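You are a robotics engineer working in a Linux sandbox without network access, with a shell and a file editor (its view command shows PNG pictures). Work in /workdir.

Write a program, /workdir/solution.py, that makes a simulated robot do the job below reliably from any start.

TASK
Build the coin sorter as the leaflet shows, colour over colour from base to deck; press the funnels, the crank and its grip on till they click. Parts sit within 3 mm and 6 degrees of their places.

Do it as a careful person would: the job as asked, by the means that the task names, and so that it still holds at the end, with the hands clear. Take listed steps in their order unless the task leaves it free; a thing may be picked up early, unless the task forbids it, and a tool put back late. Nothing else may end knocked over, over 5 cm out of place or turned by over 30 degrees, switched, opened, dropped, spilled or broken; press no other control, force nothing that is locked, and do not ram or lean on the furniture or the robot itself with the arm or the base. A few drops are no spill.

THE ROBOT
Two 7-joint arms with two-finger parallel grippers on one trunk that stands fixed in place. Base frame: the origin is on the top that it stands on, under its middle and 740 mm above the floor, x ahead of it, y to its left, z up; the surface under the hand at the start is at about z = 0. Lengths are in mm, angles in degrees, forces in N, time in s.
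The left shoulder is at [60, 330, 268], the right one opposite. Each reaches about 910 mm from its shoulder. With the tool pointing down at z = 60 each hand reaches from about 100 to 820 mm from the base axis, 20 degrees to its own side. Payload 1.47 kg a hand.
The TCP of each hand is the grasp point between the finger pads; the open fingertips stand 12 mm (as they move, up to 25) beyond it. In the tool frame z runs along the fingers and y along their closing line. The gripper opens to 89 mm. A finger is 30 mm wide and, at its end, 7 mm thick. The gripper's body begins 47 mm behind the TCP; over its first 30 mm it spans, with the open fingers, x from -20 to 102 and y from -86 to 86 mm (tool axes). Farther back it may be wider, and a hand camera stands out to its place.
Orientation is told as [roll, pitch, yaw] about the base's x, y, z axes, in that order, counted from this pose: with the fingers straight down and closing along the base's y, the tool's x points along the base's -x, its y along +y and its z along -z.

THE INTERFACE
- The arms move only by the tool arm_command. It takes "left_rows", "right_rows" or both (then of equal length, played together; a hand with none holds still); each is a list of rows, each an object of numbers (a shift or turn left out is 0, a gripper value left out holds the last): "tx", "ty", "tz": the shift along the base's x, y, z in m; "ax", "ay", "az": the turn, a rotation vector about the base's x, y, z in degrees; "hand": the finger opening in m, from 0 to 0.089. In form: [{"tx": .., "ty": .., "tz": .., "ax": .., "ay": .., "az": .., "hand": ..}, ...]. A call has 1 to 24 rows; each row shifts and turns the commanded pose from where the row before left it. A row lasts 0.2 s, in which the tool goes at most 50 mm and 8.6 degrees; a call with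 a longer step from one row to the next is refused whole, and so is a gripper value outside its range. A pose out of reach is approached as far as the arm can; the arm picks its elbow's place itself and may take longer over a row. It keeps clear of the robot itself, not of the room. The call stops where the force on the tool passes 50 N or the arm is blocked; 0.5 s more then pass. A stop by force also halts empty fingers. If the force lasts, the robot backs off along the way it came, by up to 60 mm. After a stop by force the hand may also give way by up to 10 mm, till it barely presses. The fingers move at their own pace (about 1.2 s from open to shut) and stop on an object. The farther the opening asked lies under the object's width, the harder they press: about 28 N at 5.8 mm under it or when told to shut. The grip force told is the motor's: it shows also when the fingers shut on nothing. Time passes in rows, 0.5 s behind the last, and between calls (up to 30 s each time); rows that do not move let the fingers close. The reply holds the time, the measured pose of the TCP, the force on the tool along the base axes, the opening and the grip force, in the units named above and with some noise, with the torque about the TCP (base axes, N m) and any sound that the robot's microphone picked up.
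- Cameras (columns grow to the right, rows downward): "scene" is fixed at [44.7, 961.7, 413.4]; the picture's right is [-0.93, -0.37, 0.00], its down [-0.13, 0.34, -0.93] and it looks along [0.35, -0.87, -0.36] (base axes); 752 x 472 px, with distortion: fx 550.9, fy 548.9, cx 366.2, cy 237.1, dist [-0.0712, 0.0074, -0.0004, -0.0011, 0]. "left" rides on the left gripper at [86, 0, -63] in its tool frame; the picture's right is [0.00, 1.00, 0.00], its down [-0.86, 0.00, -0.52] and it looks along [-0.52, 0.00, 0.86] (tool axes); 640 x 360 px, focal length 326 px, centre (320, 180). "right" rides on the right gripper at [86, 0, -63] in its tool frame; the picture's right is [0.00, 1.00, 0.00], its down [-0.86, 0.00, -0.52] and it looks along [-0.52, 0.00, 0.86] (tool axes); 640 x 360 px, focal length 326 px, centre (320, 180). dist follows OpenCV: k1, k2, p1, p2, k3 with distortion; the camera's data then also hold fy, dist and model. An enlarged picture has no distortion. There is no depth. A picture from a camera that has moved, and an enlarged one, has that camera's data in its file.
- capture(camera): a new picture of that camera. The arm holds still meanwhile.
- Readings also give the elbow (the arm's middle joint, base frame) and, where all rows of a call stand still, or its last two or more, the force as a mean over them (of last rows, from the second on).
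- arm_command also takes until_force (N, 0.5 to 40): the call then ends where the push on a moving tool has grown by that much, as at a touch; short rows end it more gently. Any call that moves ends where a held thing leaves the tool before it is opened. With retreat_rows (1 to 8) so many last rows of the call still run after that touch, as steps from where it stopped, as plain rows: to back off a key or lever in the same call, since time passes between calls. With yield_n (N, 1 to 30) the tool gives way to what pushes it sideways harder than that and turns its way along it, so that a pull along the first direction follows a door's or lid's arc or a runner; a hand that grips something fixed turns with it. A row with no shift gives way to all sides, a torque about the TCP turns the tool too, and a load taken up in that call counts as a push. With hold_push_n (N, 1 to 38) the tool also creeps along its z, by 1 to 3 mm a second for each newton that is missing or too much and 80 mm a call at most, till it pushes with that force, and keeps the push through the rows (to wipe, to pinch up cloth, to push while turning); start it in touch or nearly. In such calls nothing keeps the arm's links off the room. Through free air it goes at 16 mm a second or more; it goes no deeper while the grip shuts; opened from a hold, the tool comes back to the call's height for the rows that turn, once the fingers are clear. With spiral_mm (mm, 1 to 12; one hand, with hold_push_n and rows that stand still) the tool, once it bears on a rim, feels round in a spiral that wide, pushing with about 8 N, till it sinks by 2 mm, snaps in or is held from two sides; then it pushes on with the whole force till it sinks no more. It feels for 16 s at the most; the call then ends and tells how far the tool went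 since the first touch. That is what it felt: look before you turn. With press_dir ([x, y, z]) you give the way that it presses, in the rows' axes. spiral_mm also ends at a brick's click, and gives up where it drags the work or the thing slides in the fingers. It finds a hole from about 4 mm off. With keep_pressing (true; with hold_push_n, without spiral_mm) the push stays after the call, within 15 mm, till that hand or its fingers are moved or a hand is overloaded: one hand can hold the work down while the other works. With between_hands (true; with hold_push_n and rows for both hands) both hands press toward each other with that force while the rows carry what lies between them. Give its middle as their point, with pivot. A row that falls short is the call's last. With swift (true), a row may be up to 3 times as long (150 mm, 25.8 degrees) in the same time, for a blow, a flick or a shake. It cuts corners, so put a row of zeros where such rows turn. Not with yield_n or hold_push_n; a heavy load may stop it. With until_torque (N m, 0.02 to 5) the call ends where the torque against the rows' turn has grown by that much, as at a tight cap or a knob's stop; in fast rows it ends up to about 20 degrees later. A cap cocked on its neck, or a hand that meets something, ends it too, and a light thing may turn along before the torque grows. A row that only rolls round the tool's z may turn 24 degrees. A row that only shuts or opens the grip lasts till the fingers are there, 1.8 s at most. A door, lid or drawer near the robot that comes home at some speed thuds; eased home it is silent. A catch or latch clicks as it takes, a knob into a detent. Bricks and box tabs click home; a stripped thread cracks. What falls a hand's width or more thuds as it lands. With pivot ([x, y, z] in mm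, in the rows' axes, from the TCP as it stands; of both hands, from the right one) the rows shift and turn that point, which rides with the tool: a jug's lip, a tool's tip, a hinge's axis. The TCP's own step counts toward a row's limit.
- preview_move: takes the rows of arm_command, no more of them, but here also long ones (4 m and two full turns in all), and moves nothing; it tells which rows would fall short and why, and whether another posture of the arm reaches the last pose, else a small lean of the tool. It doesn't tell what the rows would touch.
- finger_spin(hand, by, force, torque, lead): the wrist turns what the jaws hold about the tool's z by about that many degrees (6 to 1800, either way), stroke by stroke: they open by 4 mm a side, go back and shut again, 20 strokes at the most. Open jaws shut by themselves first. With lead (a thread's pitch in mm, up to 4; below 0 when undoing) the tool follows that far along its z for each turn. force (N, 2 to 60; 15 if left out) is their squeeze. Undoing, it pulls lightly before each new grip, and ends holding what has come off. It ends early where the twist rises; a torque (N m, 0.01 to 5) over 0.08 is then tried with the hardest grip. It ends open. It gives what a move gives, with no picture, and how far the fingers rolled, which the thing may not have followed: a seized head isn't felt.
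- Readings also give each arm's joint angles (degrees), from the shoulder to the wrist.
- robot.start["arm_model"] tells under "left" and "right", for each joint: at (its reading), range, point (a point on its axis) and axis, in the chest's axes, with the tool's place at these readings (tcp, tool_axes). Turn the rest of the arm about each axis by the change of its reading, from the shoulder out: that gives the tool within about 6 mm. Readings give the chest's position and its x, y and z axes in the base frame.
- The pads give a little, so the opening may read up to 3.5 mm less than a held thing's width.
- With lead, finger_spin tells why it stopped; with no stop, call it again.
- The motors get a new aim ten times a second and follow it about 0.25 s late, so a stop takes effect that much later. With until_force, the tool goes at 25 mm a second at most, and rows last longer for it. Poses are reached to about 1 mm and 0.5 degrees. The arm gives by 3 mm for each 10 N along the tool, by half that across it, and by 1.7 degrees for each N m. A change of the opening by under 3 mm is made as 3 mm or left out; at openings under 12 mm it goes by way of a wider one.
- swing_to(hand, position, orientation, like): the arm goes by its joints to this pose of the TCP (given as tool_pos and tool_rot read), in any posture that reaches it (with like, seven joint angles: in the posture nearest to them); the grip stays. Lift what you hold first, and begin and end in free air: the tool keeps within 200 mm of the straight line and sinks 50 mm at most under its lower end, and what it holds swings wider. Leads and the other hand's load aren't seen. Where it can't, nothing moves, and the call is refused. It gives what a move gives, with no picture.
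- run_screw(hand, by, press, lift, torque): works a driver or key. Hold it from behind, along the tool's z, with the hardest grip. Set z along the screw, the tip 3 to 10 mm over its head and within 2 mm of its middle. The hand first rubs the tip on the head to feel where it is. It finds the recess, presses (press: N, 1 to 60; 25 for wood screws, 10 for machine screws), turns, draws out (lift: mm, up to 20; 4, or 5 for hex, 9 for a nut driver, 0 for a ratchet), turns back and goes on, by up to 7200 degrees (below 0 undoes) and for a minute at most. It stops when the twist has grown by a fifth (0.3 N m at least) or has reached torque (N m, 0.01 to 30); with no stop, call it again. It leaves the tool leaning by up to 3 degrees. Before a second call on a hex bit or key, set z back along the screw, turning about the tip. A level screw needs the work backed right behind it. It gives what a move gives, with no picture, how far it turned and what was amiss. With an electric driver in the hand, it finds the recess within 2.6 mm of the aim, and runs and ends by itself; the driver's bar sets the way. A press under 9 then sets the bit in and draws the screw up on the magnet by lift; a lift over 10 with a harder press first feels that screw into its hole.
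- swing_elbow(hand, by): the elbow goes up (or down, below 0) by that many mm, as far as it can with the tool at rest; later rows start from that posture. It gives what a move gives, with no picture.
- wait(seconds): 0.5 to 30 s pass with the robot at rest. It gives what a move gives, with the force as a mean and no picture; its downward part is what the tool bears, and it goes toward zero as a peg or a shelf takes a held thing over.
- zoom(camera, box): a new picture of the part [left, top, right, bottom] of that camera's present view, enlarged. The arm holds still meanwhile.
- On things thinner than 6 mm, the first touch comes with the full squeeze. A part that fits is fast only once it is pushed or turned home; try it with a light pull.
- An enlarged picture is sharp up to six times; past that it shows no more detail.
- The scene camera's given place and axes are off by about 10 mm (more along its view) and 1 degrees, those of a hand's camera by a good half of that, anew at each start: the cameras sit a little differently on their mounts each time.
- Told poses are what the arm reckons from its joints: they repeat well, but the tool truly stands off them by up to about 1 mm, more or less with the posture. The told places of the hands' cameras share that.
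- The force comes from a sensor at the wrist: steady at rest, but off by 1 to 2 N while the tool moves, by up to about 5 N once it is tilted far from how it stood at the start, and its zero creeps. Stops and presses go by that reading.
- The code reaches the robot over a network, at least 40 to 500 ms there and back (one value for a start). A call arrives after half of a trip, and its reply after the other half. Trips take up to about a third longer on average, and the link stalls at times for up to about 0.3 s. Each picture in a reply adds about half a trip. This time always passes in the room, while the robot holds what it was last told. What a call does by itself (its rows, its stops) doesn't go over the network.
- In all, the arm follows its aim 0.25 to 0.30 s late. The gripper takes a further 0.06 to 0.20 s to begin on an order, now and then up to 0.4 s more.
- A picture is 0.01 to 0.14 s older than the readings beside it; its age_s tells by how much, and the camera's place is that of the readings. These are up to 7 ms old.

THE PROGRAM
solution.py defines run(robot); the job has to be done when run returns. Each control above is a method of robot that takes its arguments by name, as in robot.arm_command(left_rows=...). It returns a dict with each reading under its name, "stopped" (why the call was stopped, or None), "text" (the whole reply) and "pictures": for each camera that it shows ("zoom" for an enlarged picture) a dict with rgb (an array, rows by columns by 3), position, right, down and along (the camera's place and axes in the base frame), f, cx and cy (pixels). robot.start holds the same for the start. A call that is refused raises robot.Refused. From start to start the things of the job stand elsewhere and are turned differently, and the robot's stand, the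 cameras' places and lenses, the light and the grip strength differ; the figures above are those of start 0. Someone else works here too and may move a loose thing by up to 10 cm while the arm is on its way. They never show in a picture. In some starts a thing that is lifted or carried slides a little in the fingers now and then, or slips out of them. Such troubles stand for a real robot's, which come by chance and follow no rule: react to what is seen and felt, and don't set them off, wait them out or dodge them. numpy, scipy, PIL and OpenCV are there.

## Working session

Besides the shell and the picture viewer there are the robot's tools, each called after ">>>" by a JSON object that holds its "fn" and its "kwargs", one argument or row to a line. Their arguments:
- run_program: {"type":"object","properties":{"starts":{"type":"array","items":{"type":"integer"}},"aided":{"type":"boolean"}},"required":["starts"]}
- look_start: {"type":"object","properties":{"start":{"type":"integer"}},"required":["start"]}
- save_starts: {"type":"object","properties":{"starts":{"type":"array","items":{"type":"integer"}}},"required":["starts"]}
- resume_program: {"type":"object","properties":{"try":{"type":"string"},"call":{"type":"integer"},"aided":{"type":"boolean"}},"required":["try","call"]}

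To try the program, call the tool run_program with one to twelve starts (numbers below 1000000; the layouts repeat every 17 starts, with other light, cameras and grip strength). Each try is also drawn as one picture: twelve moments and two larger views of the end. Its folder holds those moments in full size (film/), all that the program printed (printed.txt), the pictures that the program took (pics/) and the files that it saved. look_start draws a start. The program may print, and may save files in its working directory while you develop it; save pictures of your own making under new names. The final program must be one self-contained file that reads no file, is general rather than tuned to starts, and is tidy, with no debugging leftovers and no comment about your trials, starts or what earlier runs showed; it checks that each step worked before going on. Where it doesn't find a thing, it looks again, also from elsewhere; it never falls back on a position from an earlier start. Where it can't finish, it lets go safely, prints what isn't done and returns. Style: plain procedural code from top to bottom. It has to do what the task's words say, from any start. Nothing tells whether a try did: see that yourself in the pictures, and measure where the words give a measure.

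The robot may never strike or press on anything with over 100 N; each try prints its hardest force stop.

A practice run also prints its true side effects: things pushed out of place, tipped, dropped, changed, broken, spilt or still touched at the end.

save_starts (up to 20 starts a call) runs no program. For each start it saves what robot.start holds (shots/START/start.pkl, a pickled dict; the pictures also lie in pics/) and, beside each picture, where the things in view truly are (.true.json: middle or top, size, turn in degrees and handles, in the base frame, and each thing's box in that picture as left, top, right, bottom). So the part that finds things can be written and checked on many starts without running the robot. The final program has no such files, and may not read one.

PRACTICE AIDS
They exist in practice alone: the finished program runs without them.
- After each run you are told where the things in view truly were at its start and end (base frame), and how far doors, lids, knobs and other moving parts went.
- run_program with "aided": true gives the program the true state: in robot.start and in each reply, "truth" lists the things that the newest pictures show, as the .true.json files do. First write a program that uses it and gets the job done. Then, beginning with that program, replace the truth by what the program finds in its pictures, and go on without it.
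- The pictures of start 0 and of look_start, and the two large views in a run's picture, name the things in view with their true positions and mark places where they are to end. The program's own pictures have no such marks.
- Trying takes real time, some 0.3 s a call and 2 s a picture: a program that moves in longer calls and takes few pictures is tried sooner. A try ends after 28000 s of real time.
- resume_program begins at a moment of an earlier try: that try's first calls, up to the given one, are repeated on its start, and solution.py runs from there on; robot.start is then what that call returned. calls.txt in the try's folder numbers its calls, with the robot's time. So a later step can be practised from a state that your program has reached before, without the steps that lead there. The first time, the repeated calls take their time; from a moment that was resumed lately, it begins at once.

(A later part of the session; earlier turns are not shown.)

```bash
cd /workdir/dev; cat src/a_*.py src/b_*.py
```

```text
"""Build the coin sorter from its kit, in the order that the leaflet shows.

Lengths are in mm, angles in degrees, forces in N. A pose is a 4 x 4 matrix.
"""
from operator import attrgetter, itemgetter

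import cv2
import numpy as np
from scipy.optimize import least_squares
from scipy.spatial.transform import Rotation


class Record:
    """A bundle of named values."""

    def __init__(self, **values):
        vars(self).update(values)


class Setback(Exception):
    """A step did not work out; the text says why."""


# ---------------------------------------------------------------- poses

UP = np.array([0.0, 0.0, 1.0])
LEVEL = np.eye(4)


def turn(axis, angle):
    """Poses turned about x, y or z (axis 0, 1 or 2) by one angle or by an array of them."""
    angle = np.radians(np.asarray(angle, float))
    i, j = (axis + 1) % 3, (axis + 2) % 3
    pose = np.tile(np.eye(4), angle.shape + (1, 1))
    pose[..., i, i] = pose[..., j, j] = np.cos(angle)
    pose[..., j, i] = np.sin(angle)
    pose[..., i, j] = -np.sin(angle)
    return pose


def shift(x=0.0, y=0.0, z=0.0):
    pose = np.eye(4)
    pose[:3, 3] = x, y, z
    return pose


def varied(pose, change, pivot=(0, 0, 0)):
    """The pose shifted by change[:3] and turned by change[3:] about a point of its own."""
    centre = place(pose, np.asarray(pivot, float))
    spin = np.eye(4)
    spin[:3, :3] = Rotation.from_rotvec(change[3:], degrees=True).as_matrix()
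    return shift(*(centre + change[:3])) @ spin @ shift(*-centre) @ pose


def place(pose, points):
    """Points of a pose's own frame in the outer frame; a stack of poses gives a stack of them."""
    origin = pose[..., :3, 3] if pose.ndim == 2 else pose[..., None, :3, 3]
    return points @ np.swapaxes(pose[..., :3, :3], -1, -2) + origin


def norm(vectors):
    return np.sqrt((np.asarray(vectors) ** 2).sum(-1))


def unit(vectors):
    return vectors / np.maximum(norm(vectors), 1e-9)[..., None]


def angle_between(a, b):
    return np.degrees(np.arccos(np.clip((a * b).sum(-1), -1, 1)))


def yaw_of(pose):
    return np.degrees(np.arctan2(pose[1, 0], pose[0, 0]))


def around(radius, angles):
    angles = np.radians(np.asarray(angles, float))
    return np.stack([radius * np.cos(angles), radius * np.sin(angles)], -1)


inverse = np.linalg.inv
first, cost_of = itemgetter(0), attrgetter('cost')
FINGERS_DOWN = turn(1, 180)


# ---------------------------------------------------------------- solids and the kit

def lathe(profile, at=(0, 0)):
    """A solid made by turning a closed (radius, height) outline about an upright axis."""
    profile = np.array(profile, float)
    low = np.r_[np.subtract(at, profile[:, 0].max()), profile[:, 1].min()]
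    high = np.r_[np.add(at, profile[:, 0].max()), profile[:, 1].max()]
    return Record(outline=profile, axis=np.array(at, float), low=low, high=high)


def slab(outline, bottom, top):
    """A solid made by raising a closed (x, y) outline."""
    outline = np.array(outline, float)
    return Record(outline=outline, axis=None, low=np.r_[outline.min(0), bottom], high=np.r_[outline.max(0), top])


def block(x0, x1, y0, y1, bottom, top):
    return slab([(x0, y0), (x1, y0), (x1, y1), (x0, y1)], bottom, top)


def thing(name, solids, pose=None, **more):
    low = np.min([s.low for s in solids], 0)
    high = np.max([s.high for s in solids], 0)
    return Record(name=name, solids=solids, pose=pose, low=low, high=high, middle=(low + high) / 2,
                  missing=pose is None, **more)


def outline_distance(outline, points, closed_on_axis):
    """Signed distance of plane points from a closed outline."""
    x, y = points[:, 0], points[:, 1]
    nearest = np.full(len(points), np.inf)
    inside = np.zeros(len(points), bool)
    for (ax, ay), (bx, by) in zip(outline, np.roll(outline, -1, 0)):
        if closed_on_axis and ax == bx == 0:
            continue
        dx, dy = bx - ax, by - ay
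        t = np.clip(((x - ax) * dx + (y - ay) * dy) / (dx * dx + dy * dy), 0, 1)
        nearest = np.minimum(nearest, (x - ax - t * dx) ** 2 + (y - ay - t * dy) ** 2)
        if dy:
            inside ^= ((ay > y) != (by > y)) & (x < ax + (y - ay) * dx / dy)
    return np.sqrt(nearest) * np.where(inside, -1, 1)


def distance(things, points, limit):
    """Signed distance of points from the nearest of the things, told up to the limit (one for each point)."""
    flat = points.reshape(-1, 3)
    best = np.broadcast_to(limit, points.shape[:-1]).astype(float).ravel()
    if not len(flat):
        return best.reshape(points.shape[:-1])
    low, high = flat.min(0) - best.max(), flat.max(0) + best.max()
    for item in things:
        centre = place(item.pose, item.middle)
        half = np.abs(item.pose[:3, :3]) @ (item.high - item.middle)
        if (centre + half < low).any() or (centre - half > high).any():
            continue
        own = (flat - item.pose[:3, 3]) @ item.pose[:3, :3]
        for solid in item.solids:
            gap = np.maximum(solid.low - own, own - solid.high)
            near = np.flatnonzero(np.maximum(np.maximum(gap[:, 0], gap[:, 1]), gap[:, 2]) < best)
            if not len(near):
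                continue
            if solid.axis is None:
                side, cap = outline_distance(solid.outline, own[near, :2], False), gap[near, 2]
                found = np.hypot(np.maximum(side, 0), np.maximum(cap, 0)) + np.minimum(np.maximum(side, cap), 0)
            else:
                found = outline_distance(solid.outline, np.c_[norm(own[near, :2] - solid.axis), own[near, 2]], True)
            best[near] = np.minimum(best[near], found)
    return best.reshape(points.shape[:-1])


def surface(solids, spacing):
    """Points spread over the faces of the solids."""
    points = []
    for solid in solids:
        for a, b in zip(solid.outline, np.roll(solid.outline, -1, 0)):
            for u, v in np.linspace(a, b, int(norm(b - a) / spacing) + 1, endpoint=False):
                if solid.axis is None:
                    points += [(u, v, solid.low[2]), (u, v, solid.high[2])]
                else:
                    count = 4 * int(np.pi * u / spacing / 2 + 1) if u else 1
                    points += [(*xy, v) for xy in solid.axis + around(u, np.arange(count) * 360 / count)]
    return np.array(points)


# The sorter's frame: x to its right and y to its back, as the leaflet's view from above has them.
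SOCKETS = {'green': (-30, -30), 'red': (30, -30), 'blue': (30, 30), 'orange': (-30, 30)}
TUBE_RADIUS = {'green': 12.45, 'red': 13.03, 'blue': 14.1, 'orange': 15.63}
CORNERS = [(-73, -73), (73, -73), (73, 73), (-73, 73)]
TRAY_TOP = 8.0
CRANK_ARM = 44.0


def part(kind, colour, solids, rests, marks=(), paint=None, period=0, two_ended=False):
    """A part of the kit, with its origin under its axis.

    rests are the turns with which it may lie about, the likeliest first; marks are circles
    (x, y, z, radius) that show on it; paint holds points of it by their colour; period is the turn about
    its axis after which it looks the same (0 where it is round).
    """
    name = f'{colour} {kind}' if kind in ('tube', 'funnel') else kind
    skin = surface(solids, 9.0)
    paint = paint or {colour: skin[np.random.default_rng(0).permutation(len(skin))[:24]]}
    return thing(name, solids, kind=kind, colour=colour, rests=rests, marks=marks, paint=paint, period=period,
                 two_ended=two_ended, skin=skin, ruled_out=[], origin=None)


def end_over_end(item):
    """The turn that swaps a part's ends; the grip's chamfered tip is left out of its length."""
    return shift(z=25 if item.kind == 'grip' else item.high[2]) @ turn(0, 180)


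def same_poses(item, pose):
    """The poses in which a part, turned about its axis, is just as in this one."""
    return pose @ turn(2, np.arange(0, 360, item.period or 15))


def aligned(item, pose, reference):
    """Of the poses in which a part is just as in this one, the one that is nearest to the reference."""
    if item.two_ended and pose[:3, 2] @ reference[:3, 2] < 0:
        pose = pose @ end_over_end(item)
    relative = inverse(pose) @ reference
    spin = np.degrees(np.arctan2(relative[1, 0] - relative[0, 1], relative[0, 0] + relative[1, 1]))
    return pose @ turn(2, item.period * round(spin / item.period) if item.period else spin)


def pose_error(item, pose, goal):
    """How far a part is from a goal, in mm and in degrees."""
    relative = inverse(goal) @ aligned(item, pose, goal)
    return (norm(place(relative, item.middle) - item.middle),
            np.degrees(Rotation.from_matrix(relative[:3, :3]).magnitude()))


def posed(item, pose):
    return Record(**{**vars(item), 'pose': pose})


def middle_of(item):
    return place(item.pose, item.middle)


def underside(item, pose):
    return place(pose, item.skin)[:, 2].min()


def grounded(item, pose):
    """The pose shifted so that the part lies on the bench with its middle over the origin."""
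    return shift(*-place(pose, item.middle)[:2], -underside(item, pose)) @ pose


def painted_rings(radius, height):
    return {colour: np.c_[xy + around(radius, np.arange(0, 360, 45)), np.full(8, height)]
            for colour, xy in SOCKETS.items()}


def make_leaflet():
    sheet = block(-210, 210, -3, 0, 0, 297)
    paper = {'cream': np.array([(x, 0, 4) for x in range(-200, 201, 20)], float)}
    return part('leaflet', 'cream', [sheet], turn(0, [28]), paint=paper, period=360)


def make_kit():
    """All parts, in the order of the leaflet."""
    rings = [(x, y, 21, r) for c, (x, y) in SOCKETS.items() for r in (25, TUBE_RADIUS[c] + 1.5)]
    kit = [part('base', 'dark', [block(-92, 92, -92, 92, 0, 21)], [LEVEL],
                rings + [(x, y, 21, 6.3) for x, y in CORNERS], painted_rings(21, 21), period=360)]
    for colour, r in TUBE_RADIUS.items():
        profile = [(0, 0), (r - 1, 0), (r, 1), (r, 63.2), (r - 0.6, 64), (r - 3.1, 64), (r - 3.1, 3), (0, 3)]
        kit.append(part('tube', colour, [lathe(profile)], turn(0, [0, 90])))
    for colour, r in TUBE_RADIUS.items():
        profile = [(r + 1.2, 0), (r + 3.2, 0), (r + 3.2, 9), (22, 18), (22, 26), (19.4, 26), (r - 3.3, 9),
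                   (r + 0.3, 8)]
        kit.append(part('funnel', colour, [lathe(profile)], turn(0, [0, 16, 180, 75])))
    for _ in CORNERS:
        profile = [(0, 0), (4, 0), (5, 1), (5, 12), (9, 12), (9, 98), (5, 98), (5, 109), (4, 110), (0, 110)]
        kit.append(part('pillar', 'steel', [lathe(profile)], turn(0, [0, 90]), two_ended=True))
    lip = lathe([(64.5, 6), (66.5, 6), (66.5, 12), (64.5, 12)])
    post = lathe([(0, 6), (6, 6), (6, 32.4), (4.4, 34), (0, 34)])
    marks = [(x, y, 6, 17) for x, y in SOCKETS.values()] + [(x, y, 5.3, 5.5) for x, y in CORNERS]
    kit.append(part('deck', 'cream', [block(-85, 85, -85, 85, 0, 6), lip, post], [LEVEL], marks,
                    painted_rings(15.5, 6), period=360))
    profile = [(59.7, 0), (62.2, 0), (63, 0.8), (63, 35.2), (62.2, 36), (59.7, 36)]
    kit.append(part('hopper ring', 'dark', [lathe(profile)], [LEVEL], two_ended=True))
    blade = [(57, -25.3), (57, -12.6), (57, 0), (57, 12.6), (57, 25.3), (29, 20), (29, 36.7), (29, 53.3), (29, 70)]
    star = [around(r, a + quarter) for quarter in (0, 90, 180, 270) for r, a in blade]
    hub = lathe([(0, 4), (13, 4), (13, 44), (5, 44), (5, 54), (4, 55), (0, 55)])
    kit.append(part('star wheel', 'yellow', [slab(star, 0, 4), hub], [LEVEL], period=90))
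    pin = lathe([(0, 12), (4, 12), (4, 21), (3.2, 22), (0, 22)], at=(CRANK_ARM, 0))
    kit.append(part('crank', 'dark', [block(-11, 55, -11, 11, 0, 12), pin],
                    [*turn(0, [0, 90, -90]), turn(1, 191)], [(0, 0, 12, 6.4), (0, 0, 0, 6.4)], period=360))
    profile = [(4.5, 0), (10.5, 0), (10.5, 25), (6.9, 29.2), (0, 29.2), (0, 11), (4.5, 11)]
    kit.append(part('grip', 'cream', [lathe(profile)], turn(0, [90, 0, 180]), [(0, 0, 29.2, 6.9)]))
    return kit


def make_steps(kit):
    """The leaflet's steps: which part goes where on which other part, how deep it goes in, and whether it clicks."""
    named = {item.name: item for item in kit}
    base, deck, star, crank = (named[name] for name in ('base', 'deck', 'star wheel', 'crank'))
    pillars = [item for item in kit if item.kind == 'pillar']
    stages = [
        [(named[colour + ' tube'], base, shift(x, y, 9), 12, False) for colour, (x, y) in SOCKETS.items()],
        [(named[colour + ' funnel'], base, shift(x, y, 65), 8, True) for colour, (x, y) in SOCKETS.items()],
        [(pillar, base, shift(x, y, 9), 12, False) for pillar, (x, y) in zip(pillars, CORNERS)],
        [(deck, base, shift(z=107), 12, False)],
        [(named['hopper ring'], deck, shift(z=6), 6, False)],
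        [(star, deck, shift(z=6.5), 28, False)],
        [(crank, star, shift(z=44), 11, True)],
        [(named['grip'], crank, shift(CRANK_ARM, 0, 12), 10, True)],
    ]
    return [Record(stage=number, item=item, anchor=anchor, offset=offset, depth=depth, clicks=clicks, clicked=False,
                   tries=0) for number, stage in enumerate(stages) for item, anchor, offset, depth, clicks in stage]


def goal_of(step):
    return step.anchor.pose @ step.offset
# ---------------------------------------------------------------- the arms

HANDS = ('right', 'left')
UPPER_ARM, FOREARM, WRIST = np.array([(52.5, 0, 293), (-77.5, 0, 342.5), (-76, 0, 247)])
# Balls (link, x, y, z, radius) that cover the right arm; the left one is its mirror image.
LINK_BALLS = np.array([
    (0, 0, 0, -70, 50), (0, 0, 0, 0, 54), (1, 0, 45, 0, 52), (1, 0, 82, 0, 50), (1, 0, 78, 60, 48),
    (1, 0, 40, 115, 50), (1, 0, 0, 165, 48), (2, -52, 0, -80, 48), (2, -25, 0, -35, 50), (2, 0, 5, 0, 50),
    (3, 0, -35, 0, 50), (3, 0, -76, 0, 48), (3, -45, -62, 35, 48), (3, -72, -25, 85, 48), (3, -77, 0, 135, 46),
    (3, -77, 0, 185, 44), (4, 0, -10, -115, 42), (4, 0, -52, -70, 32), (4, 0, -72, -30, 30), (4, 0, -62, 0, 38),
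    (5, 0, -10, 0, 44), (5, 0, 28, 0, 44), (5, -76, 0, -10, 46), (5, -76, 0, 35, 44), (5, -76, 0, 75, 42)], float)
# Balls (x, y, z, radius) in the tool frame: the gripper's body, the box on its back and the camera.
PALM_BALLS = np.array([
    (0, -28, -70, 25), (0, 0, -70, 25), (0, 28, -70, 25), (0, -20, -105, 35), (0, 20, -105, 35),
    (0, -16, -138, 38), (0, 16, -138, 38), (0, -48, -165, 14), (0, 48, -165, 14), (-38, 0, -96, 25),
    (-38, 0, -118, 25), (58, 0, -108, 14), (89, 0, -84, 23)], float)
# How far each joint may turn in one swing that is asked of the robot.
LONGEST_LEG = np.array([25, 20, 25, 20, 30, 25, 60])
OPEN = 88.0
ROOMY = 30.0


def fingertip(opening):
    """How far the fingertips stand beyond the TCP; they swing on links."""
    return np.sqrt(55 ** 2 - (opening / 2 - 9) ** 2) - 30


def finger_solids(opening):
    tip, y = fingertip(opening), opening / 2
    pieces = [(15, 0, 7, tip - 10, tip), (15, 0, 14, tip - 34, tip - 10), (12, -1, 19, tip - 52, tip - 34),
              (9, 4, 40, tip - 75, tip - 52)]
    return [block(-half, half, *sorted((side * (y + inner), side * (y + outer))), z0, z1)
            for half, inner, outer, z0, z1 in pieces for side in (-1, 1)]
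< truncated lines 335-353 >
..., -1500, 1500, -50, 1500)]
    return [thing('foot', [foot, leads], shift(60, -330, 0)), thing('foot', [foot, leads], shift(60, 330, 0)),
            thing('stand', stand, np.eye(4)), thing('mast', [mast], shift(0, 0, 100) @ turn(1, -16)),
            thing('bounds', bounds, np.eye(4))]


def make_arm(start, name):
    model = start['arm_model'][name]
    side = np.sign(model['axis'][0][2])
    return Record(name=name, shoulder=np.add(start['chest position'], model['point'][1]),
                  signs=np.array([side, 1, side, 1, side, 1, side]), limits=np.array(model['range']),
                  balls=LINK_BALLS * [1, 1, side, 1, 1], mount=np.eye(4), gains=np.ones(3),
                  rest=np.array(start[name + '_joint angles'], float), resting=True, aim=None,
                  load=None, grasp=None, width=0.0, refused=[])


def link_poses(arm, joints):
    """The poses of the six links and of the tool, for one posture or a stack of them."""
    angles = np.asarray(joints, float) * arm.signs
    offsets = {0: arm.shoulder, 3: UPPER_ARM, 4: FOREARM, 6: WRIST}
    poses, pose = [], np.eye(4)
    for i in range(7):
        pose = pose @ shift(*offsets.get(i, (0, 0, 0))) @ turn(1 if i % 2 else 2, angles[..., i])
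        poses.append(pose)
    poses[2] = poses[2] @ shift(*UPPER_ARM)
    poses[6] = poses[6] @ turn(2, 180)
    return poses


def postures(arm, tool, margin=7.0):
    """All postures that give this pose of the tool, found by going through the last joint's range."""
    def bearing(v, i, j):
        return np.degrees(np.arctan2(v[..., i], v[..., j]))

    last = np.arange(-174.0, 175.0, 3.0)
    wrist = tool @ turn(2, 180 - last) @ shift(*-WRIST)
    reach = wrist[:, :3, 3] - arm.shoulder
    upper, fore = norm(UPPER_ARM), norm(FOREARM)
    found = []
    with np.errstate(invalid='ignore'):
        bend = np.degrees(np.arccos((norm(reach) ** 2 - upper ** 2 - fore ** 2) / (2 * upper * fore)))
        elbow = bend + bearing(UPPER_ARM, 0, 2) - bearing(FOREARM, 0, 2)
        in_forearm = turn(1, -elbow)[:, :3, :3] @ UPPER_ARM + FOREARM
        in_wrist = np.einsum('nij,ni->nj', wrist[:, :3, :3], reach)
        spread = np.degrees(np.arccos(in_forearm[:, 2] / np.hypot(in_wrist[:, 0], in_wrist[:, 2])))
        for pitch in (spread - bearing(in_wrist, 0, 2), -spread - bearing(in_wrist, 0, 2)):
            pitched = np.einsum('nij,nj->ni', turn(1, pitch)[:, :3, :3], in_wrist)
            roll = bearing(in_forearm, 1, 0) - bearing(pitched, 1, 0)
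            rest = wrist @ turn(1, -pitch) @ turn(2, -roll) @ turn(1, -elbow)
            for k in (1, -1):
                swivel = bearing(k * rest[:, :, 2], 1, 0)
                third = np.degrees(np.arctan2(k * rest[:, 2, 1], -k * rest[:, 2, 0]))
                found.append(np.c_[swivel, k * np.degrees(np.arccos(rest[:, 2, 2])), third, elbow, roll, pitch, last])
    joints = (np.concatenate(found) * arm.signs + 180) % 360 - 180
    return joints[((joints > arm.limits[:, 0] + margin) & (joints < arm.limits[:, 1] - margin)).all(1)]


def arm_balls(arm, joints):
    """Centres (posture, ball, xyz) and radii of the balls of the links and the palm, and the tool's poses."""
    poses = link_poses(arm, np.atleast_2d(joints))
    centres = [place(poses[i], arm.balls[arm.balls[:, 0] == i, 1:4]) for i in range(6)]
    centres.append(place(poses[6], PALM_BALLS[:, :3]))
    return np.concatenate(centres, 1), np.r_[arm.balls[:, 4], PALM_BALLS[:, 3]], poses[6]


def obstacles(job, without=()):
    """Everything whose place is known, except what the hands carry."""
    skip = [*without, *(arm.load for arm in job.arms.values())]
    return [item for item in job.room + job.kit if not item.missing and item not in skip]


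def seen_things(job, item=None):
    """What may hide a part or take up its place."""
    return [other for other in obstacles(job, [item]) if other.name not in ('bounds', 'unknown', 'holder')]


def room_for(things, centres, radii, limit=ROOMY):
    """The least gap between each set of balls and the things or the bench."""
    gaps = np.minimum(distance(things, centres, radii + limit), centres[..., 2]) - radii
    return gaps.min(-1)


def arm_room(job, arm, joints):
    """For each posture, the least gap around the arm's links: to the room, the other arm at rest and itself."""
    centres, radii, _ = arm_balls(arm, joints)
    link = np.r_[arm.balls[:, 0], np.full(len(PALM_BALLS), 6)]
    moving = (link >= 2) & (link <= 5)
    gap = room_for(obstacles(job), centres[:, moving], radii[moving])
    other = other_arm(job, arm)
    others, other_radii, tool = arm_balls(other, other.rest)
    others = np.concatenate([others, place(tool, np.array([(0, -30, -10), (0, 30, -10)]))], 1)
    other_radii = np.r_[other_radii, 40, 40]
    pairs = [(link >= 2, others, other_radii + 15), (link >= 4, centres[:, link <= 2], radii[link <= 2]),
             (link == 6, centres[:, (link == 3) | (link == 4)], radii[(link == 3) | (link == 4)] - 10)]
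    for own, fixed, fixed_radii in pairs:
        apart = norm(centres[:, own, None] - fixed[:, None]) - radii[own, None] - fixed_radii
        gap = np.minimum(gap, apart.min((1, 2)))
    return gap


def hand_balls(job, arm):
    """The gripper as it is now, with what it carries."""
    balls = gripper_balls(opening_of(job, arm))
    if arm.load is None:
        return balls
    skin = place(arm.grasp, arm.load.skin)
    return np.vstack([balls, np.c_[skin, np.zeros(len(skin))]])


def posture_cost(job, arm, joints):
    """Low for an upright elbow, a wrist that is not folded back, and joints clear of their ends and near at hand."""
    slack = np.minimum(joints - arm.limits[:, 0], arm.limits[:, 1] - joints)
    elbow_height = link_poses(arm, joints)[2][:, 2, 3]
    travel = np.abs(joints - joints_of(job, arm)) @ [1, 1, 1, 1, 1, 1, 0.25]
    return (np.maximum(25 - slack, 0).sum(1) + np.maximum(520 - elbow_height, 0) / 5 + travel / 12
            + np.maximum(np.abs(joints[:, [0, 2, 4]]) - 90, 0).sum(1) / 3 + np.maximum(15 - joints[:, 5], 0) / 3)


def was_refused(arm, joints):
    """Which of the postures are close to one that the arm could not get to."""
    return (np.abs(joints[:, None] - np.reshape(arm.refused, (-1, 7))).max(2) < 10).any(1)


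def best_posture(job, arm, tools):
    """The best way to stand at the first of some poses so that the arm can go on through the others.

    Gives (cost, joints), or None.
    """
    starts = postures(arm, tools[0])
    if not len(starts):
        return None
    gap, current, drift = arm_room(job, arm, starts), starts, 0
    for tool in tools[1:]:
        options = postures(arm, tool)
        if not len(options):
            return None
        apart = norm(current[:, None] - options[None])
        current, drift = options[apart.argmin(1)], drift + apart.min(1)
        gap = np.minimum(gap, arm_room(job, arm, current))
    cost = (posture_cost(job, arm, starts) + posture_cost(job, arm, current)) / 2 + (ROOMY - gap) * 1.5 + drift / 10
    cost[(gap < 6) | (drift > 45 * (len(tools) - 1)) | was_refused(arm, starts)] = np.inf
    best = cost.argmin()
    return (cost[best], starts[best]) if np.isfinite(cost[best]) else None


# ---------------------------------------------------------------- talking to the robot

def order(job, control, **arguments):
    """Call the robot and keep its readings and the sounds that it heard."""
    try:
        reply = getattr(job.robot, control)(**arguments)
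    except job.robot.Refused:
        raise Setback(f'the robot refused {control}') from None
    job.readings.update({key: value for key, value in reply.items() if key.startswith(HANDS)})
    job.sounds += ' ' + str(reply.get('heard', ''))
    for arm in job.arms.values():
        if arm.load is not None:
            arm.load.pose = tool_of(job, arm) @ arm.grasp
    return reply


def other_arm(job, arm):
    return next(other for other in job.arms.values() if other is not arm)


def free_arms(job):
    return [arm for arm in job.arms.values() if arm.load is None]


def joints_of(job, arm):
    return np.array(job.readings[arm.name + '_joint angles'], float)


def opening_of(job, arm):
    return float(job.readings[arm.name + '_grip_width'])


def force_of(job, arm):
    return np.array(job.readings[arm.name + '_contact_force'], float)


def tool_of(job, arm):
    roll, pitch, yaw = job.readings[arm.name + '_tool_rot']
    return shift(*job.readings[arm.name + '_tool_pos']) @ turn(2, yaw) @ turn(1, pitch) @ turn(0, roll) @ FINGERS_DOWN


def rows_between(start, goal, stride):
    step = goal[:3, 3] - start[:3, 3]
    spin = Rotation.from_matrix(goal[:3, :3] @ start[:3, :3].T).as_rotvec(degrees=True)
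    count = int(min(24, max(norm(step) / stride, norm(spin) / 4) + 1))
    values = np.r_[step / 1000, spin] / count
    return [dict(zip(('tx', 'ty', 'tz', 'ax', 'ay', 'az'), values.tolist()))] * count


def move(job, arm, goal, stride=20.0, **options):
    """Take the tool straight to a pose. Tells whether it went all the way without being stopped."""
    start = arm.aim
    reply = order(job, 'arm_command', **{arm.name + '_rows': rows_between(start, goal, stride)}, **options)
    tool = tool_of(job, arm)
    if not reply['stopped'] and 'short' not in reply['text']:
        arm.aim = goal
        return True
    arm.aim = tool
    if arm.load is None and 'left the tool' in reply['text']:
        return move(job, arm, goal, stride, **options)
    if "row's line" in reply['text']:
        line = unit(goal[:3, 3] - start[:3, 3])
        arm.aim = shift(*(line * (line @ (tool - start)[:3, 3]))) @ start
    return False


def must_move(job, arm, goal, **options):
    if not move(job, arm, goal, **options):
        raise Setback(f'the {arm.name} hand was stopped on its way')


def pause(job):
    """Let the arms come to rest, and take fresh readings."""
    order(job, 'wait', seconds=0.5)


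def set_fingers(job, arm, opening):
    order(job, 'arm_command', **{arm.name + '_rows': [{'hand': float(np.clip(opening, 0, OPEN)) / 1000}]})


def swing_room(job, arm, balls, way):
    """For each posture on a way, the gaps round the hand and round the links."""
    centres = place(link_poses(arm, way)[6], balls[:, :3])
    return np.c_[room_for(obstacles(job), centres, balls[:, 3]), arm_room(job, arm, way) + 10]


def plan_swings(job, arm, goal):
    """Postures by way of which the arm gets to the goal, in clear swings of its joints; or None."""
    start, balls = joints_of(job, arm), hand_balls(job, arm)
    ends = np.array([start, goal])
    margins, end_tools = np.minimum(swing_room(job, arm, balls, ends).min(0) - 2, 20), link_poses(arm, ends)[6]
    lean = angle_between(end_tools[:, :3, 2], -UP).max() + 30

    def clear(a, b):
        way = np.linspace(a, b, int(np.abs(b - a).max() / 4) + 3)
        tools = link_poses(arm, way)[6]
        path = tools[:, :3, 3]
        if (norm(path - np.linspace(path[0], path[-1], len(path))).max() > 150
                or path[:, 2].min() < min(path[0, 2], path[-1, 2]) - 35
                or angle_between(tools[:, :3, 2], -UP).max() > lean
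                or was_refused(arm, way[np.abs(way - start).max(1) > 8]).any()):
            return False
        return all((swing_room(job, arm, balls, way[k::3]) >= margins).all() for k in range(3))

    def straightened(path):
        if len(path) == 1:
            return []
        k = next(k for k in range(len(path) - 1, 0, -1) if k == 1 or clear(path[0], path[k]))
        return [path[k]] + straightened(path[k:])

    if clear(start, goal):
        return [goal]
    # Two trees of clear swings, first straight up from either end, then at random, until they meet.
    trees = [[[start]], [[goal]]]
    rises = [(side, height) for height in (50, 100, 170) for side in (0, 1)]
    for attempt in range(400):
        side = attempt % 2
        if attempt < len(rises):
            options = postures(arm, shift(z=rises[attempt][1]) @ end_tools[side])
            if not len(options):
                continue
            target = options[norm(options - trees[side][0][0]).argmin()]
        else:
            target = start + (goal - start) * job.dice.random() + job.dice.normal(0, 10 + attempt / 8, 7)
            target = np.clip(target, arm.limits[:, 0] + 8, arm.limits[:, 1] - 8)
        branch = min(trees[side], key=lambda path: norm(path[-1] - target))
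        target = branch[-1] + (target - branch[-1]) * min(1, 60 / max(norm((target - branch[-1])[:6]), 1))
        if not clear(branch[-1], target):
            continue
        trees[side].append(branch + [target])
        for facing in sorted(trees[1 - side], key=lambda path: norm(path[-1] - target))[:4]:
            if clear(target, facing[-1]):
                path = branch + [target] + facing[::-1]
                return straightened(path[::-1] if side else path)
    return None


def swing(job, arm, goal):
    """Swing the joints evenly to a posture; tell whether the robot did it.

    It is done in short legs, since on a long one the robot may choose another way and knows nothing of the room.
    """
    start = joints_of(job, arm)
    legs = int((np.abs(goal - start) / LONGEST_LEG).max()) + 1
    for joints in np.linspace(start, goal, legs + 1)[1:]:
        tool = link_poses(arm, joints)[6]
        angles = Rotation.from_matrix((tool @ FINGERS_DOWN)[:3, :3]).as_euler('xyz', degrees=True)
        arm.refused.append(joints)
        try:
            reply = order(job, 'swing_to', hand=arm.name, position=tool[:3, 3].tolist(), orientation=angles.tolist(),
                          like=joints.tolist())
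        except Setback:
            return False
        arm.aim = tool_of(job, arm) if reply['stopped'] else tool
        if reply['stopped']:
            raise Setback(f'the {arm.name} arm was stopped on its way')
        arm.refused.pop()
    return True


def travel(job, arm, goal):
    """Bring the arm to a posture through free air; the other arm goes to its rest first."""
    park(job, other_arm(job, arm))
    arm.resting = False
    arm.refused = [joints for joints in arm.refused if np.abs(joints - goal).max() >= 10]
    for _ in range(4):
        swings = None if was_refused(arm, goal[None])[0] else plan_swings(job, arm, goal)
        if swings is None:
            break
        if all(swing(job, arm, joints) for joints in swings):
            return
    arm.refused.append(goal)
    raise Setback(f'the {arm.name} arm has no clear way')


def park(job, arm):
    if not arm.resting:
        travel(job, arm, arm.rest)
        arm.resting = True


def choose_rest(job, arm):
    """Give the arm a place to wait in, high up on its own side, and take it there."""
    spot = shift(330, 1.25 * arm.shoulder[1] + 90 * (arm.shoulder[1] < 0), 350)
    options = [best_posture(job, arm, [spot @ turn(2, yaw) @ FINGERS_DOWN]) for yaw in range(0, 360, 30)]
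    arm.rest, arm.resting = min(filter(None, options), key=first)[1], False
    park(job, arm)
```

```bash
cd /workdir/dev; sed -n 30,58p src/b_arm.py; cat src/c_*.py src/f_*.py
```

```text
    pieces = [(15, 0, 7, tip - 10, tip), (15, 0, 14, tip - 34, tip - 10), (12, -1, 19, tip - 52, tip - 34),
              (9, 4, 40, tip - 75, tip - 52)]
    return [block(-half, half, *sorted((side * (y + inner), side * (y + outer))), z0, z1)
            for half, inner, outer, z0, z1 in pieces for side in (-1, 1)]


def gripper_balls(opening):
    """Balls in the tool frame that cover the gripper at this opening; the fingers are set with points."""
    tip, balls = fingertip(opening), []
    for side in (-1, 1):
        for out, back in ((0, 0), (7, 0), (0, 9), (14, 10), (0, 20), (14, 20), (0, 33), (14, 33)):
            balls += [(x, side * (opening / 2 + out), tip - back, 0) for x in np.linspace(-15, 15, 7)]
        balls += [(0, side * (opening / 2 + out), tip - back, 12) for out, back in ((8, 44), (22, 58), (35, 72))]
    return np.vstack([PALM_BALLS, balls])


def make_room():
    """What stands fixed, apart from the bench: the robot's feet and mast, and the room that the arms must keep to."""
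    foot = lathe([(0, 0), (64, 0), (64, 11), (47, 12), (47, 200), (0, 200)])
    leads = block(-95, -40, -25, 25, 0, 70)
    stand = [lathe([(0, 0), (52, 0), (52, 85), (0, 85)]), block(-95, 75, -28, 28, 60, 115)]
    mast = lathe([(0, 0), (28, 0), (28, 1100), (0, 1100)])
    bounds = [block(-900, 1500, -1500, -485, -50, 1500), block(725, 1500, -1500, 1500, -50, 1500)]
    return [thing('foot', [foot, leads], shift(60, -330, 0)), thing('foot', [foot, leads], shift(60, 330, 0)),
            thing('stand', stand, np.eye(4)), thing('mast', [mast], shift(0, 0, 100) @ turn(1, -16)),
            thing('bounds', bounds, np.eye(4))]


def make_arm(start, name):
# ---------------------------------------------------------------- taking pictures

CAMERA_TILT = 31.2
CAMERA = shift(86, 0, -63) @ turn(1, -CAMERA_TILT) @ turn(2, 90)
FOCAL, PICTURE = 326.4, np.array([640, 360])


def photograph(job, arm, item=None, margin=12):
    """A picture from the hand's camera; with a thing given, it is enlarged to just hold that with a margin."""
    pause(job)
    box = None
    if item is not None:
        corners = np.mgrid[-1:2:2, -1:2:2, -1:2:2].reshape(3, -1).T
        points = place(item.pose, item.middle + corners * (item.high - item.middle + margin))
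        seen = place(inverse(tool_of(job, arm) @ CAMERA @ arm.mount), points)
        pixels = seen[:, :2] / np.maximum(seen[:, 2:], 1) * FOCAL + PICTURE / 2
        share = max((np.ptp(pixels, axis=0) / PICTURE).max(), 0.25)
        if share < 0.8:
            half = np.array([16, 9]) * int(share * 20 + 1)
            centre = np.clip((pixels.min(0) + pixels.max(0)) / 2, half, PICTURE - half).astype(int)
            box = np.r_[centre - half, centre + half].tolist()
    if box is None:
        picture = order(job, 'capture', camera=arm.name)['pictures'][arm.name]
    else:
        picture = order(job, 'zoom', camera=arm.name, box=box)['pictures']['zoom']
    tool = tool_of(job, arm)
    return Record(arm=arm, rgb=picture['rgb'], tool=tool, focal=picture['f'],
                  centre=np.array([picture['cx'], picture['cy']]) - 0.5,
                  fingers=thing('fingers', finger_solids(opening_of(job, arm)), tool), layers={})


def camera_of(shot):
    return shot.tool @ CAMERA @ shot.arm.mount


def in_plain_sight(eye, points, things):
    """Which of the points an eye sees past the things."""
    rays = points[:, None] + unit(eye - points)[:, None] * (np.linspace(1.2, 14, 50) ** 2)[:, None]
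    return distance(things, rays, 0.0).min(1) > -0.2


def sight_is_clear(job, arm, joints, target):
    """Whether the camera, in this posture, sees the target past the robot's own links."""
    other = other_arm(job, arm)
    own, radii, tool = arm_balls(arm, joints)
    others, other_radii, _ = arm_balls(other, other.rest)
    links = len(arm.balls)
    centres, radii = np.r_[own[0, :links], others[0]], np.r_[radii[:links], other_radii]
    ray = np.linspace(place(tool[0], CAMERA[:3, 3]), target, 25)[3:-2]
    screens = [item for item in job.room if item.name in ('foot', 'stand', 'mast', 'leaflet')]
    return (norm(ray[:, None] - centres) - radii).min() > 10 and distance(screens, ray, 15).min() > 10


def go_and_face(job, arms, target, reach, lean=0.0, elsewhere=(), item=None):
    """Bring a hand's camera to look at the target from that far off, and tell which arm it is.

    The view leans from the vertical by about lean; it comes from another side than the places in elsewhere,
    and from one where little hides the thing; of a tube or the grip it shows an end.
    """
    points = target[None] + 10 * UP if item is None else place(item.pose, item.skin[::len(item.skin) // 30 + 1])
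    for _ in range(5):
        options = []
        for tilt, yaw in ((tilt, yaw) for tilt in (0, 15, 30, 45) for yaw in range(0, 360, 30)):
            camera = shift(*target) @ turn(2, yaw + 90) @ turn(0, 180 - tilt) @ shift(z=-reach)
            tool = camera @ inverse(CAMERA)
            sameness = sum(max(0, 40 - angle_between(unit(eye - target), -camera[:3, 2])) for eye in elsewhere)
            shown = in_plain_sight(camera[:3, 3], points, seen_things(job, item)).mean()
            if item is not None and item.kind in ('tube', 'grip'):
                shown *= 0.4 + abs(camera[:3, 2] @ item.pose[:3, 2])
            for arm in arms:
                balls = hand_balls(job, arm)
                gap = room_for(obstacles(job), place(tool, balls[:, :3]), balls[:, 3])
                found = best_posture(job, arm, [tool]) if gap > 20 else None
                if found and sight_is_clear(job, arm, found[1], target):
                    cost = found[0] + 2 * abs(tilt - lean) + 3 * sameness - 150 * shown + 15 * arm.resting
                    options.append((cost, arm, found[1]))
        if not options:
            reach += 50
            continue
        _, arm, joints = min(options, key=first)
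        try:
            travel(job, arm, joints)
            return arm
        except Setback:
            continue
    raise Setback('no camera can be brought to look there')


def look_around(job, arms, target, views, item=None, margin=25):
    """Pictures of a place, or of the thing there, each from another side; views are their distances and leans."""
    shots = []
    for reach, lean in views:
        arm = go_and_face(job, arms, target, reach, lean, [camera_of(shot)[:3, 3] for shot in shots], item)
        arms = [arm]
        shots.append(photograph(job, arm, item, margin))
    return shots
# ---------------------------------------------------------------- learning where everything is

FOUND = 0.42
SURVEY = {'right': [(430, -260), (430, 0), (160, -220), (160, 20)],
          'left': [(430, 240), (430, 480), (200, 480), (190, 240)]}
SEARCH_ORDER = ['base', 'deck', 'hopper ring', 'star wheel', 'funnel', 'tube', 'pillar', 'crank', 'grip']


def area_around(point, reach):
    return np.array([point[:2] - reach, point[:2] + reach])


def loose_parts(job):
    return [item for item in job.kit if item not in job.built and not item.missing]


def look_over_bench(job, lean):
    """Pictures of the whole bench, from the hands that are free."""
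    shots = []
    for name, targets in SURVEY.items():
        for target in targets:
            for arm in sorted(free_arms(job), key=lambda arm: arm.name != name):
                try:
                    go_and_face(job, [arm], np.array([*target, 0.0]), 430, lean)
                except Setback:
                    continue
                if opening_of(job, arm) < OPEN - 5:
                    set_fingers(job, arm, OPEN)
                shots.append(photograph(job, arm))
                break
    if not shots:
        raise Setback('the bench cannot be looked over')
    return shots


def calibrate(job, arm, base):
    """Learn how the camera truly sits on this hand, from pictures of the base."""
    for _ in range(3):
        views = [(330, 15), (290, 30), (290, 30), (340, 45), (330, 30)]
        shots = look_around(job, [arm], middle_of(base), views, base, margin=0)
        sightings = [(shot, *find(base, [shot], [], area_around(middle_of(base), 95), heights=(0,))) for shot in shots]
        sightings = [(shot, pose) for shot, quality, pose in sightings if quality > 0.3]
        if len(sightings) < 3:
            continue
        corners = np.c_[CORNERS, np.full(4, base.high[2])]
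        pixels = [project(shot, place(pose, corners)) for shot, pose in sightings]
        last = sightings[-1][1]
        rough = shift(*last[:2, 3]) @ turn(2, yaw_of(last))

        def misses(change):
            arm.mount = varied(np.eye(4), change[:6])
            base.pose = rough @ shift(*change[6:8]) @ turn(2, change[8])
            return np.concatenate([(project(shot, place(base.pose, corners)) - seen).ravel()
                                   for (shot, _), seen in zip(sightings, pixels)] + [change[:3] / 6, change[3:6]])

        misses(least_squares(misses, np.zeros(9), loss='soft_l1').x)
        base.pose, share = fit(base, base.pose, shots, [3, 3, 0.01, 0.01, 0.01, 2], widths=(8, 5, 3, 2, 1.5),
                               mount_slack=[4, 4, 6, 1, 1, 1])
        if share > 0.55:
            return
    raise Setback(f'the {arm.name} camera cannot be calibrated on the base')


def heights_for(item):
    """What a part may lie on: the bench, a tray, the deck's strips or what it was last seen on."""
    heights = [0, TRAY_TOP] + [20] * (item.kind == 'deck')
    last = 0 if item.missing else underside(item, item.pose)
    return heights + [last] * bool(last > max(heights) + 4)


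def note_pose(item, quality, pose):
    """Take a pose that was found for a part, if it is good enough; a round part gets its x axis upmost."""
    item.missing = quality < FOUND
    if not item.missing:
        pose = shift(z=max(0, -underside(item, pose))) @ pose
        upright = item.period or abs(pose[2, 2]) > 0.999
        item.pose = pose if upright else pose @ turn(2, np.degrees(np.arctan2(pose[2, 1], pose[2, 0])))
    return not item.missing


def inspect(job, item):
    """Look closely from two sides at where a part seems to be, and tell whether it is there."""
    middle, reach = middle_of(item), 190 + norm(item.high - item.low) / 2
    shots = look_around(job, free_arms(job), middle, [(reach, 35)] * 2, item)
    return note_pose(item, *find(item, shots, seen_things(job, item), area_around(middle, 15),
                                 heights=heights_for(item)))


def check_loose_parts(job, shots):
    """Mark as missing the loose parts that the pictures should show and do not."""
    for item in loose_parts(job):
        things = seen_things(job, item)
        showing = [shot for shot in shots if shown_part(item, item.pose, [shot], things) > 0.9]
        if showing and settle(item, item.pose, showing, things, 3)[0] < 0.25:
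            item.missing = True


def search_levels(job, item, shots, area):
    """The quality and the pose of a part's best fit on the bench, on the base or on the deck."""
    levels = [(area, (0, TRAY_TOP))]
    for floor in (other for other in seen_things(job, item) if other.name in ('base', 'deck')):
        tops = (21,) if floor.kind == 'base' else (6, 10.5)
        levels.append((area_around(floor.pose[:3, 3], 110), floor.pose[2, 3] + np.array(tops)))
    return max((find(item, shots, seen_things(job, item), area, heights=heights) for area, heights in levels),
               key=first)


def locate(job, item):
    """Search for a missing part: round the place where it was last, then over the whole bench from new angles."""
    item.ruled_out = []
    for lean in ([None] if item.pose is not None else []) + [15, 30]:
        if lean is None:
            target = middle_of(item) * (1, 1, 0)
            shots, area = look_around(job, free_arms(job), target, [(420, 15)] * 2), area_around(target, 180)
        else:
            shots, area = look_over_bench(job, lean), BENCH
        check_loose_parts(job, shots)
        for _ in range(3):
            quality, pose = search_levels(job, item, shots, area)
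            if not note_pose(item, 1.25 * quality, pose):
                break
            if inspect(job, item):
                item.ruled_out = []
                return True
            item.ruled_out.append(middle_of(item))
    return False


def survey(job):
    """Find the base, calibrate both cameras on it, and find the leaflet and the parts."""
    base, leaflet = job.kit[0], make_leaflet()
    unknown = thing('unknown', [block(90, 900, -900, 900, 0, 130), block(490, 900, -900, 900, 0, 280)], np.eye(4))
    job.room.append(unknown)
    for arm in job.arms.values():
        choose_rest(job, arm)
    shots = job.overview
    for lean in (0, 15, 30):
        shots += look_over_bench(job, lean)
        for arm in {shot.arm for shot in shots}:
            balance_white(arm, [shot for shot in shots if shot.arm is arm])
        if note_pose(base, *max((find(base, [shot], [], heights=(0,)) for shot in shots), key=first)):
            break
    else:
        raise Setback('the base is not to be found')
    for arm in reversed(job.arms.values()):
        calibrate(job, arm, base)
    quality, pose = find(leaflet, shots, [], heights=(0,))
    job.room.append(thing('leaflet', leaflet.solids, pose) if quality > 0.15 else
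                    thing('leaflet', [block(510, 900, -900, 900, 0, 280)], np.eye(4)))
    doubtful = []
    for item in sorted(job.kit[1:], key=lambda item: SEARCH_ORDER.index(item.kind)):
        rests = item.rests[:1] if item.kind in ('pillar', 'crank') else item.rests
        quality, pose = find(item, shots, seen_things(job), rests=rests, heights=heights_for(item))
        if note_pose(item, quality, pose) and (quality < 0.52 or pose[2, 2] < 0.9 or item.kind in ('pillar', 'grip')):
            doubtful.append(item)
    if not any(item.missing for item in job.kit):
        job.room.remove(unknown)
    for item in doubtful:
        inspect(job, item)
    for item in job.kit:
        if item.missing:
            locate(job, item)
    job.room = [item for item in job.room if item is not unknown]
    job.room += [thing('holder', [lathe([(10, 0), (17, 0), (17, 21), (10, 21)])], shift(*item.pose[:2, 3]))
                 for item in loose_parts(job) if item.kind == 'pillar']
```

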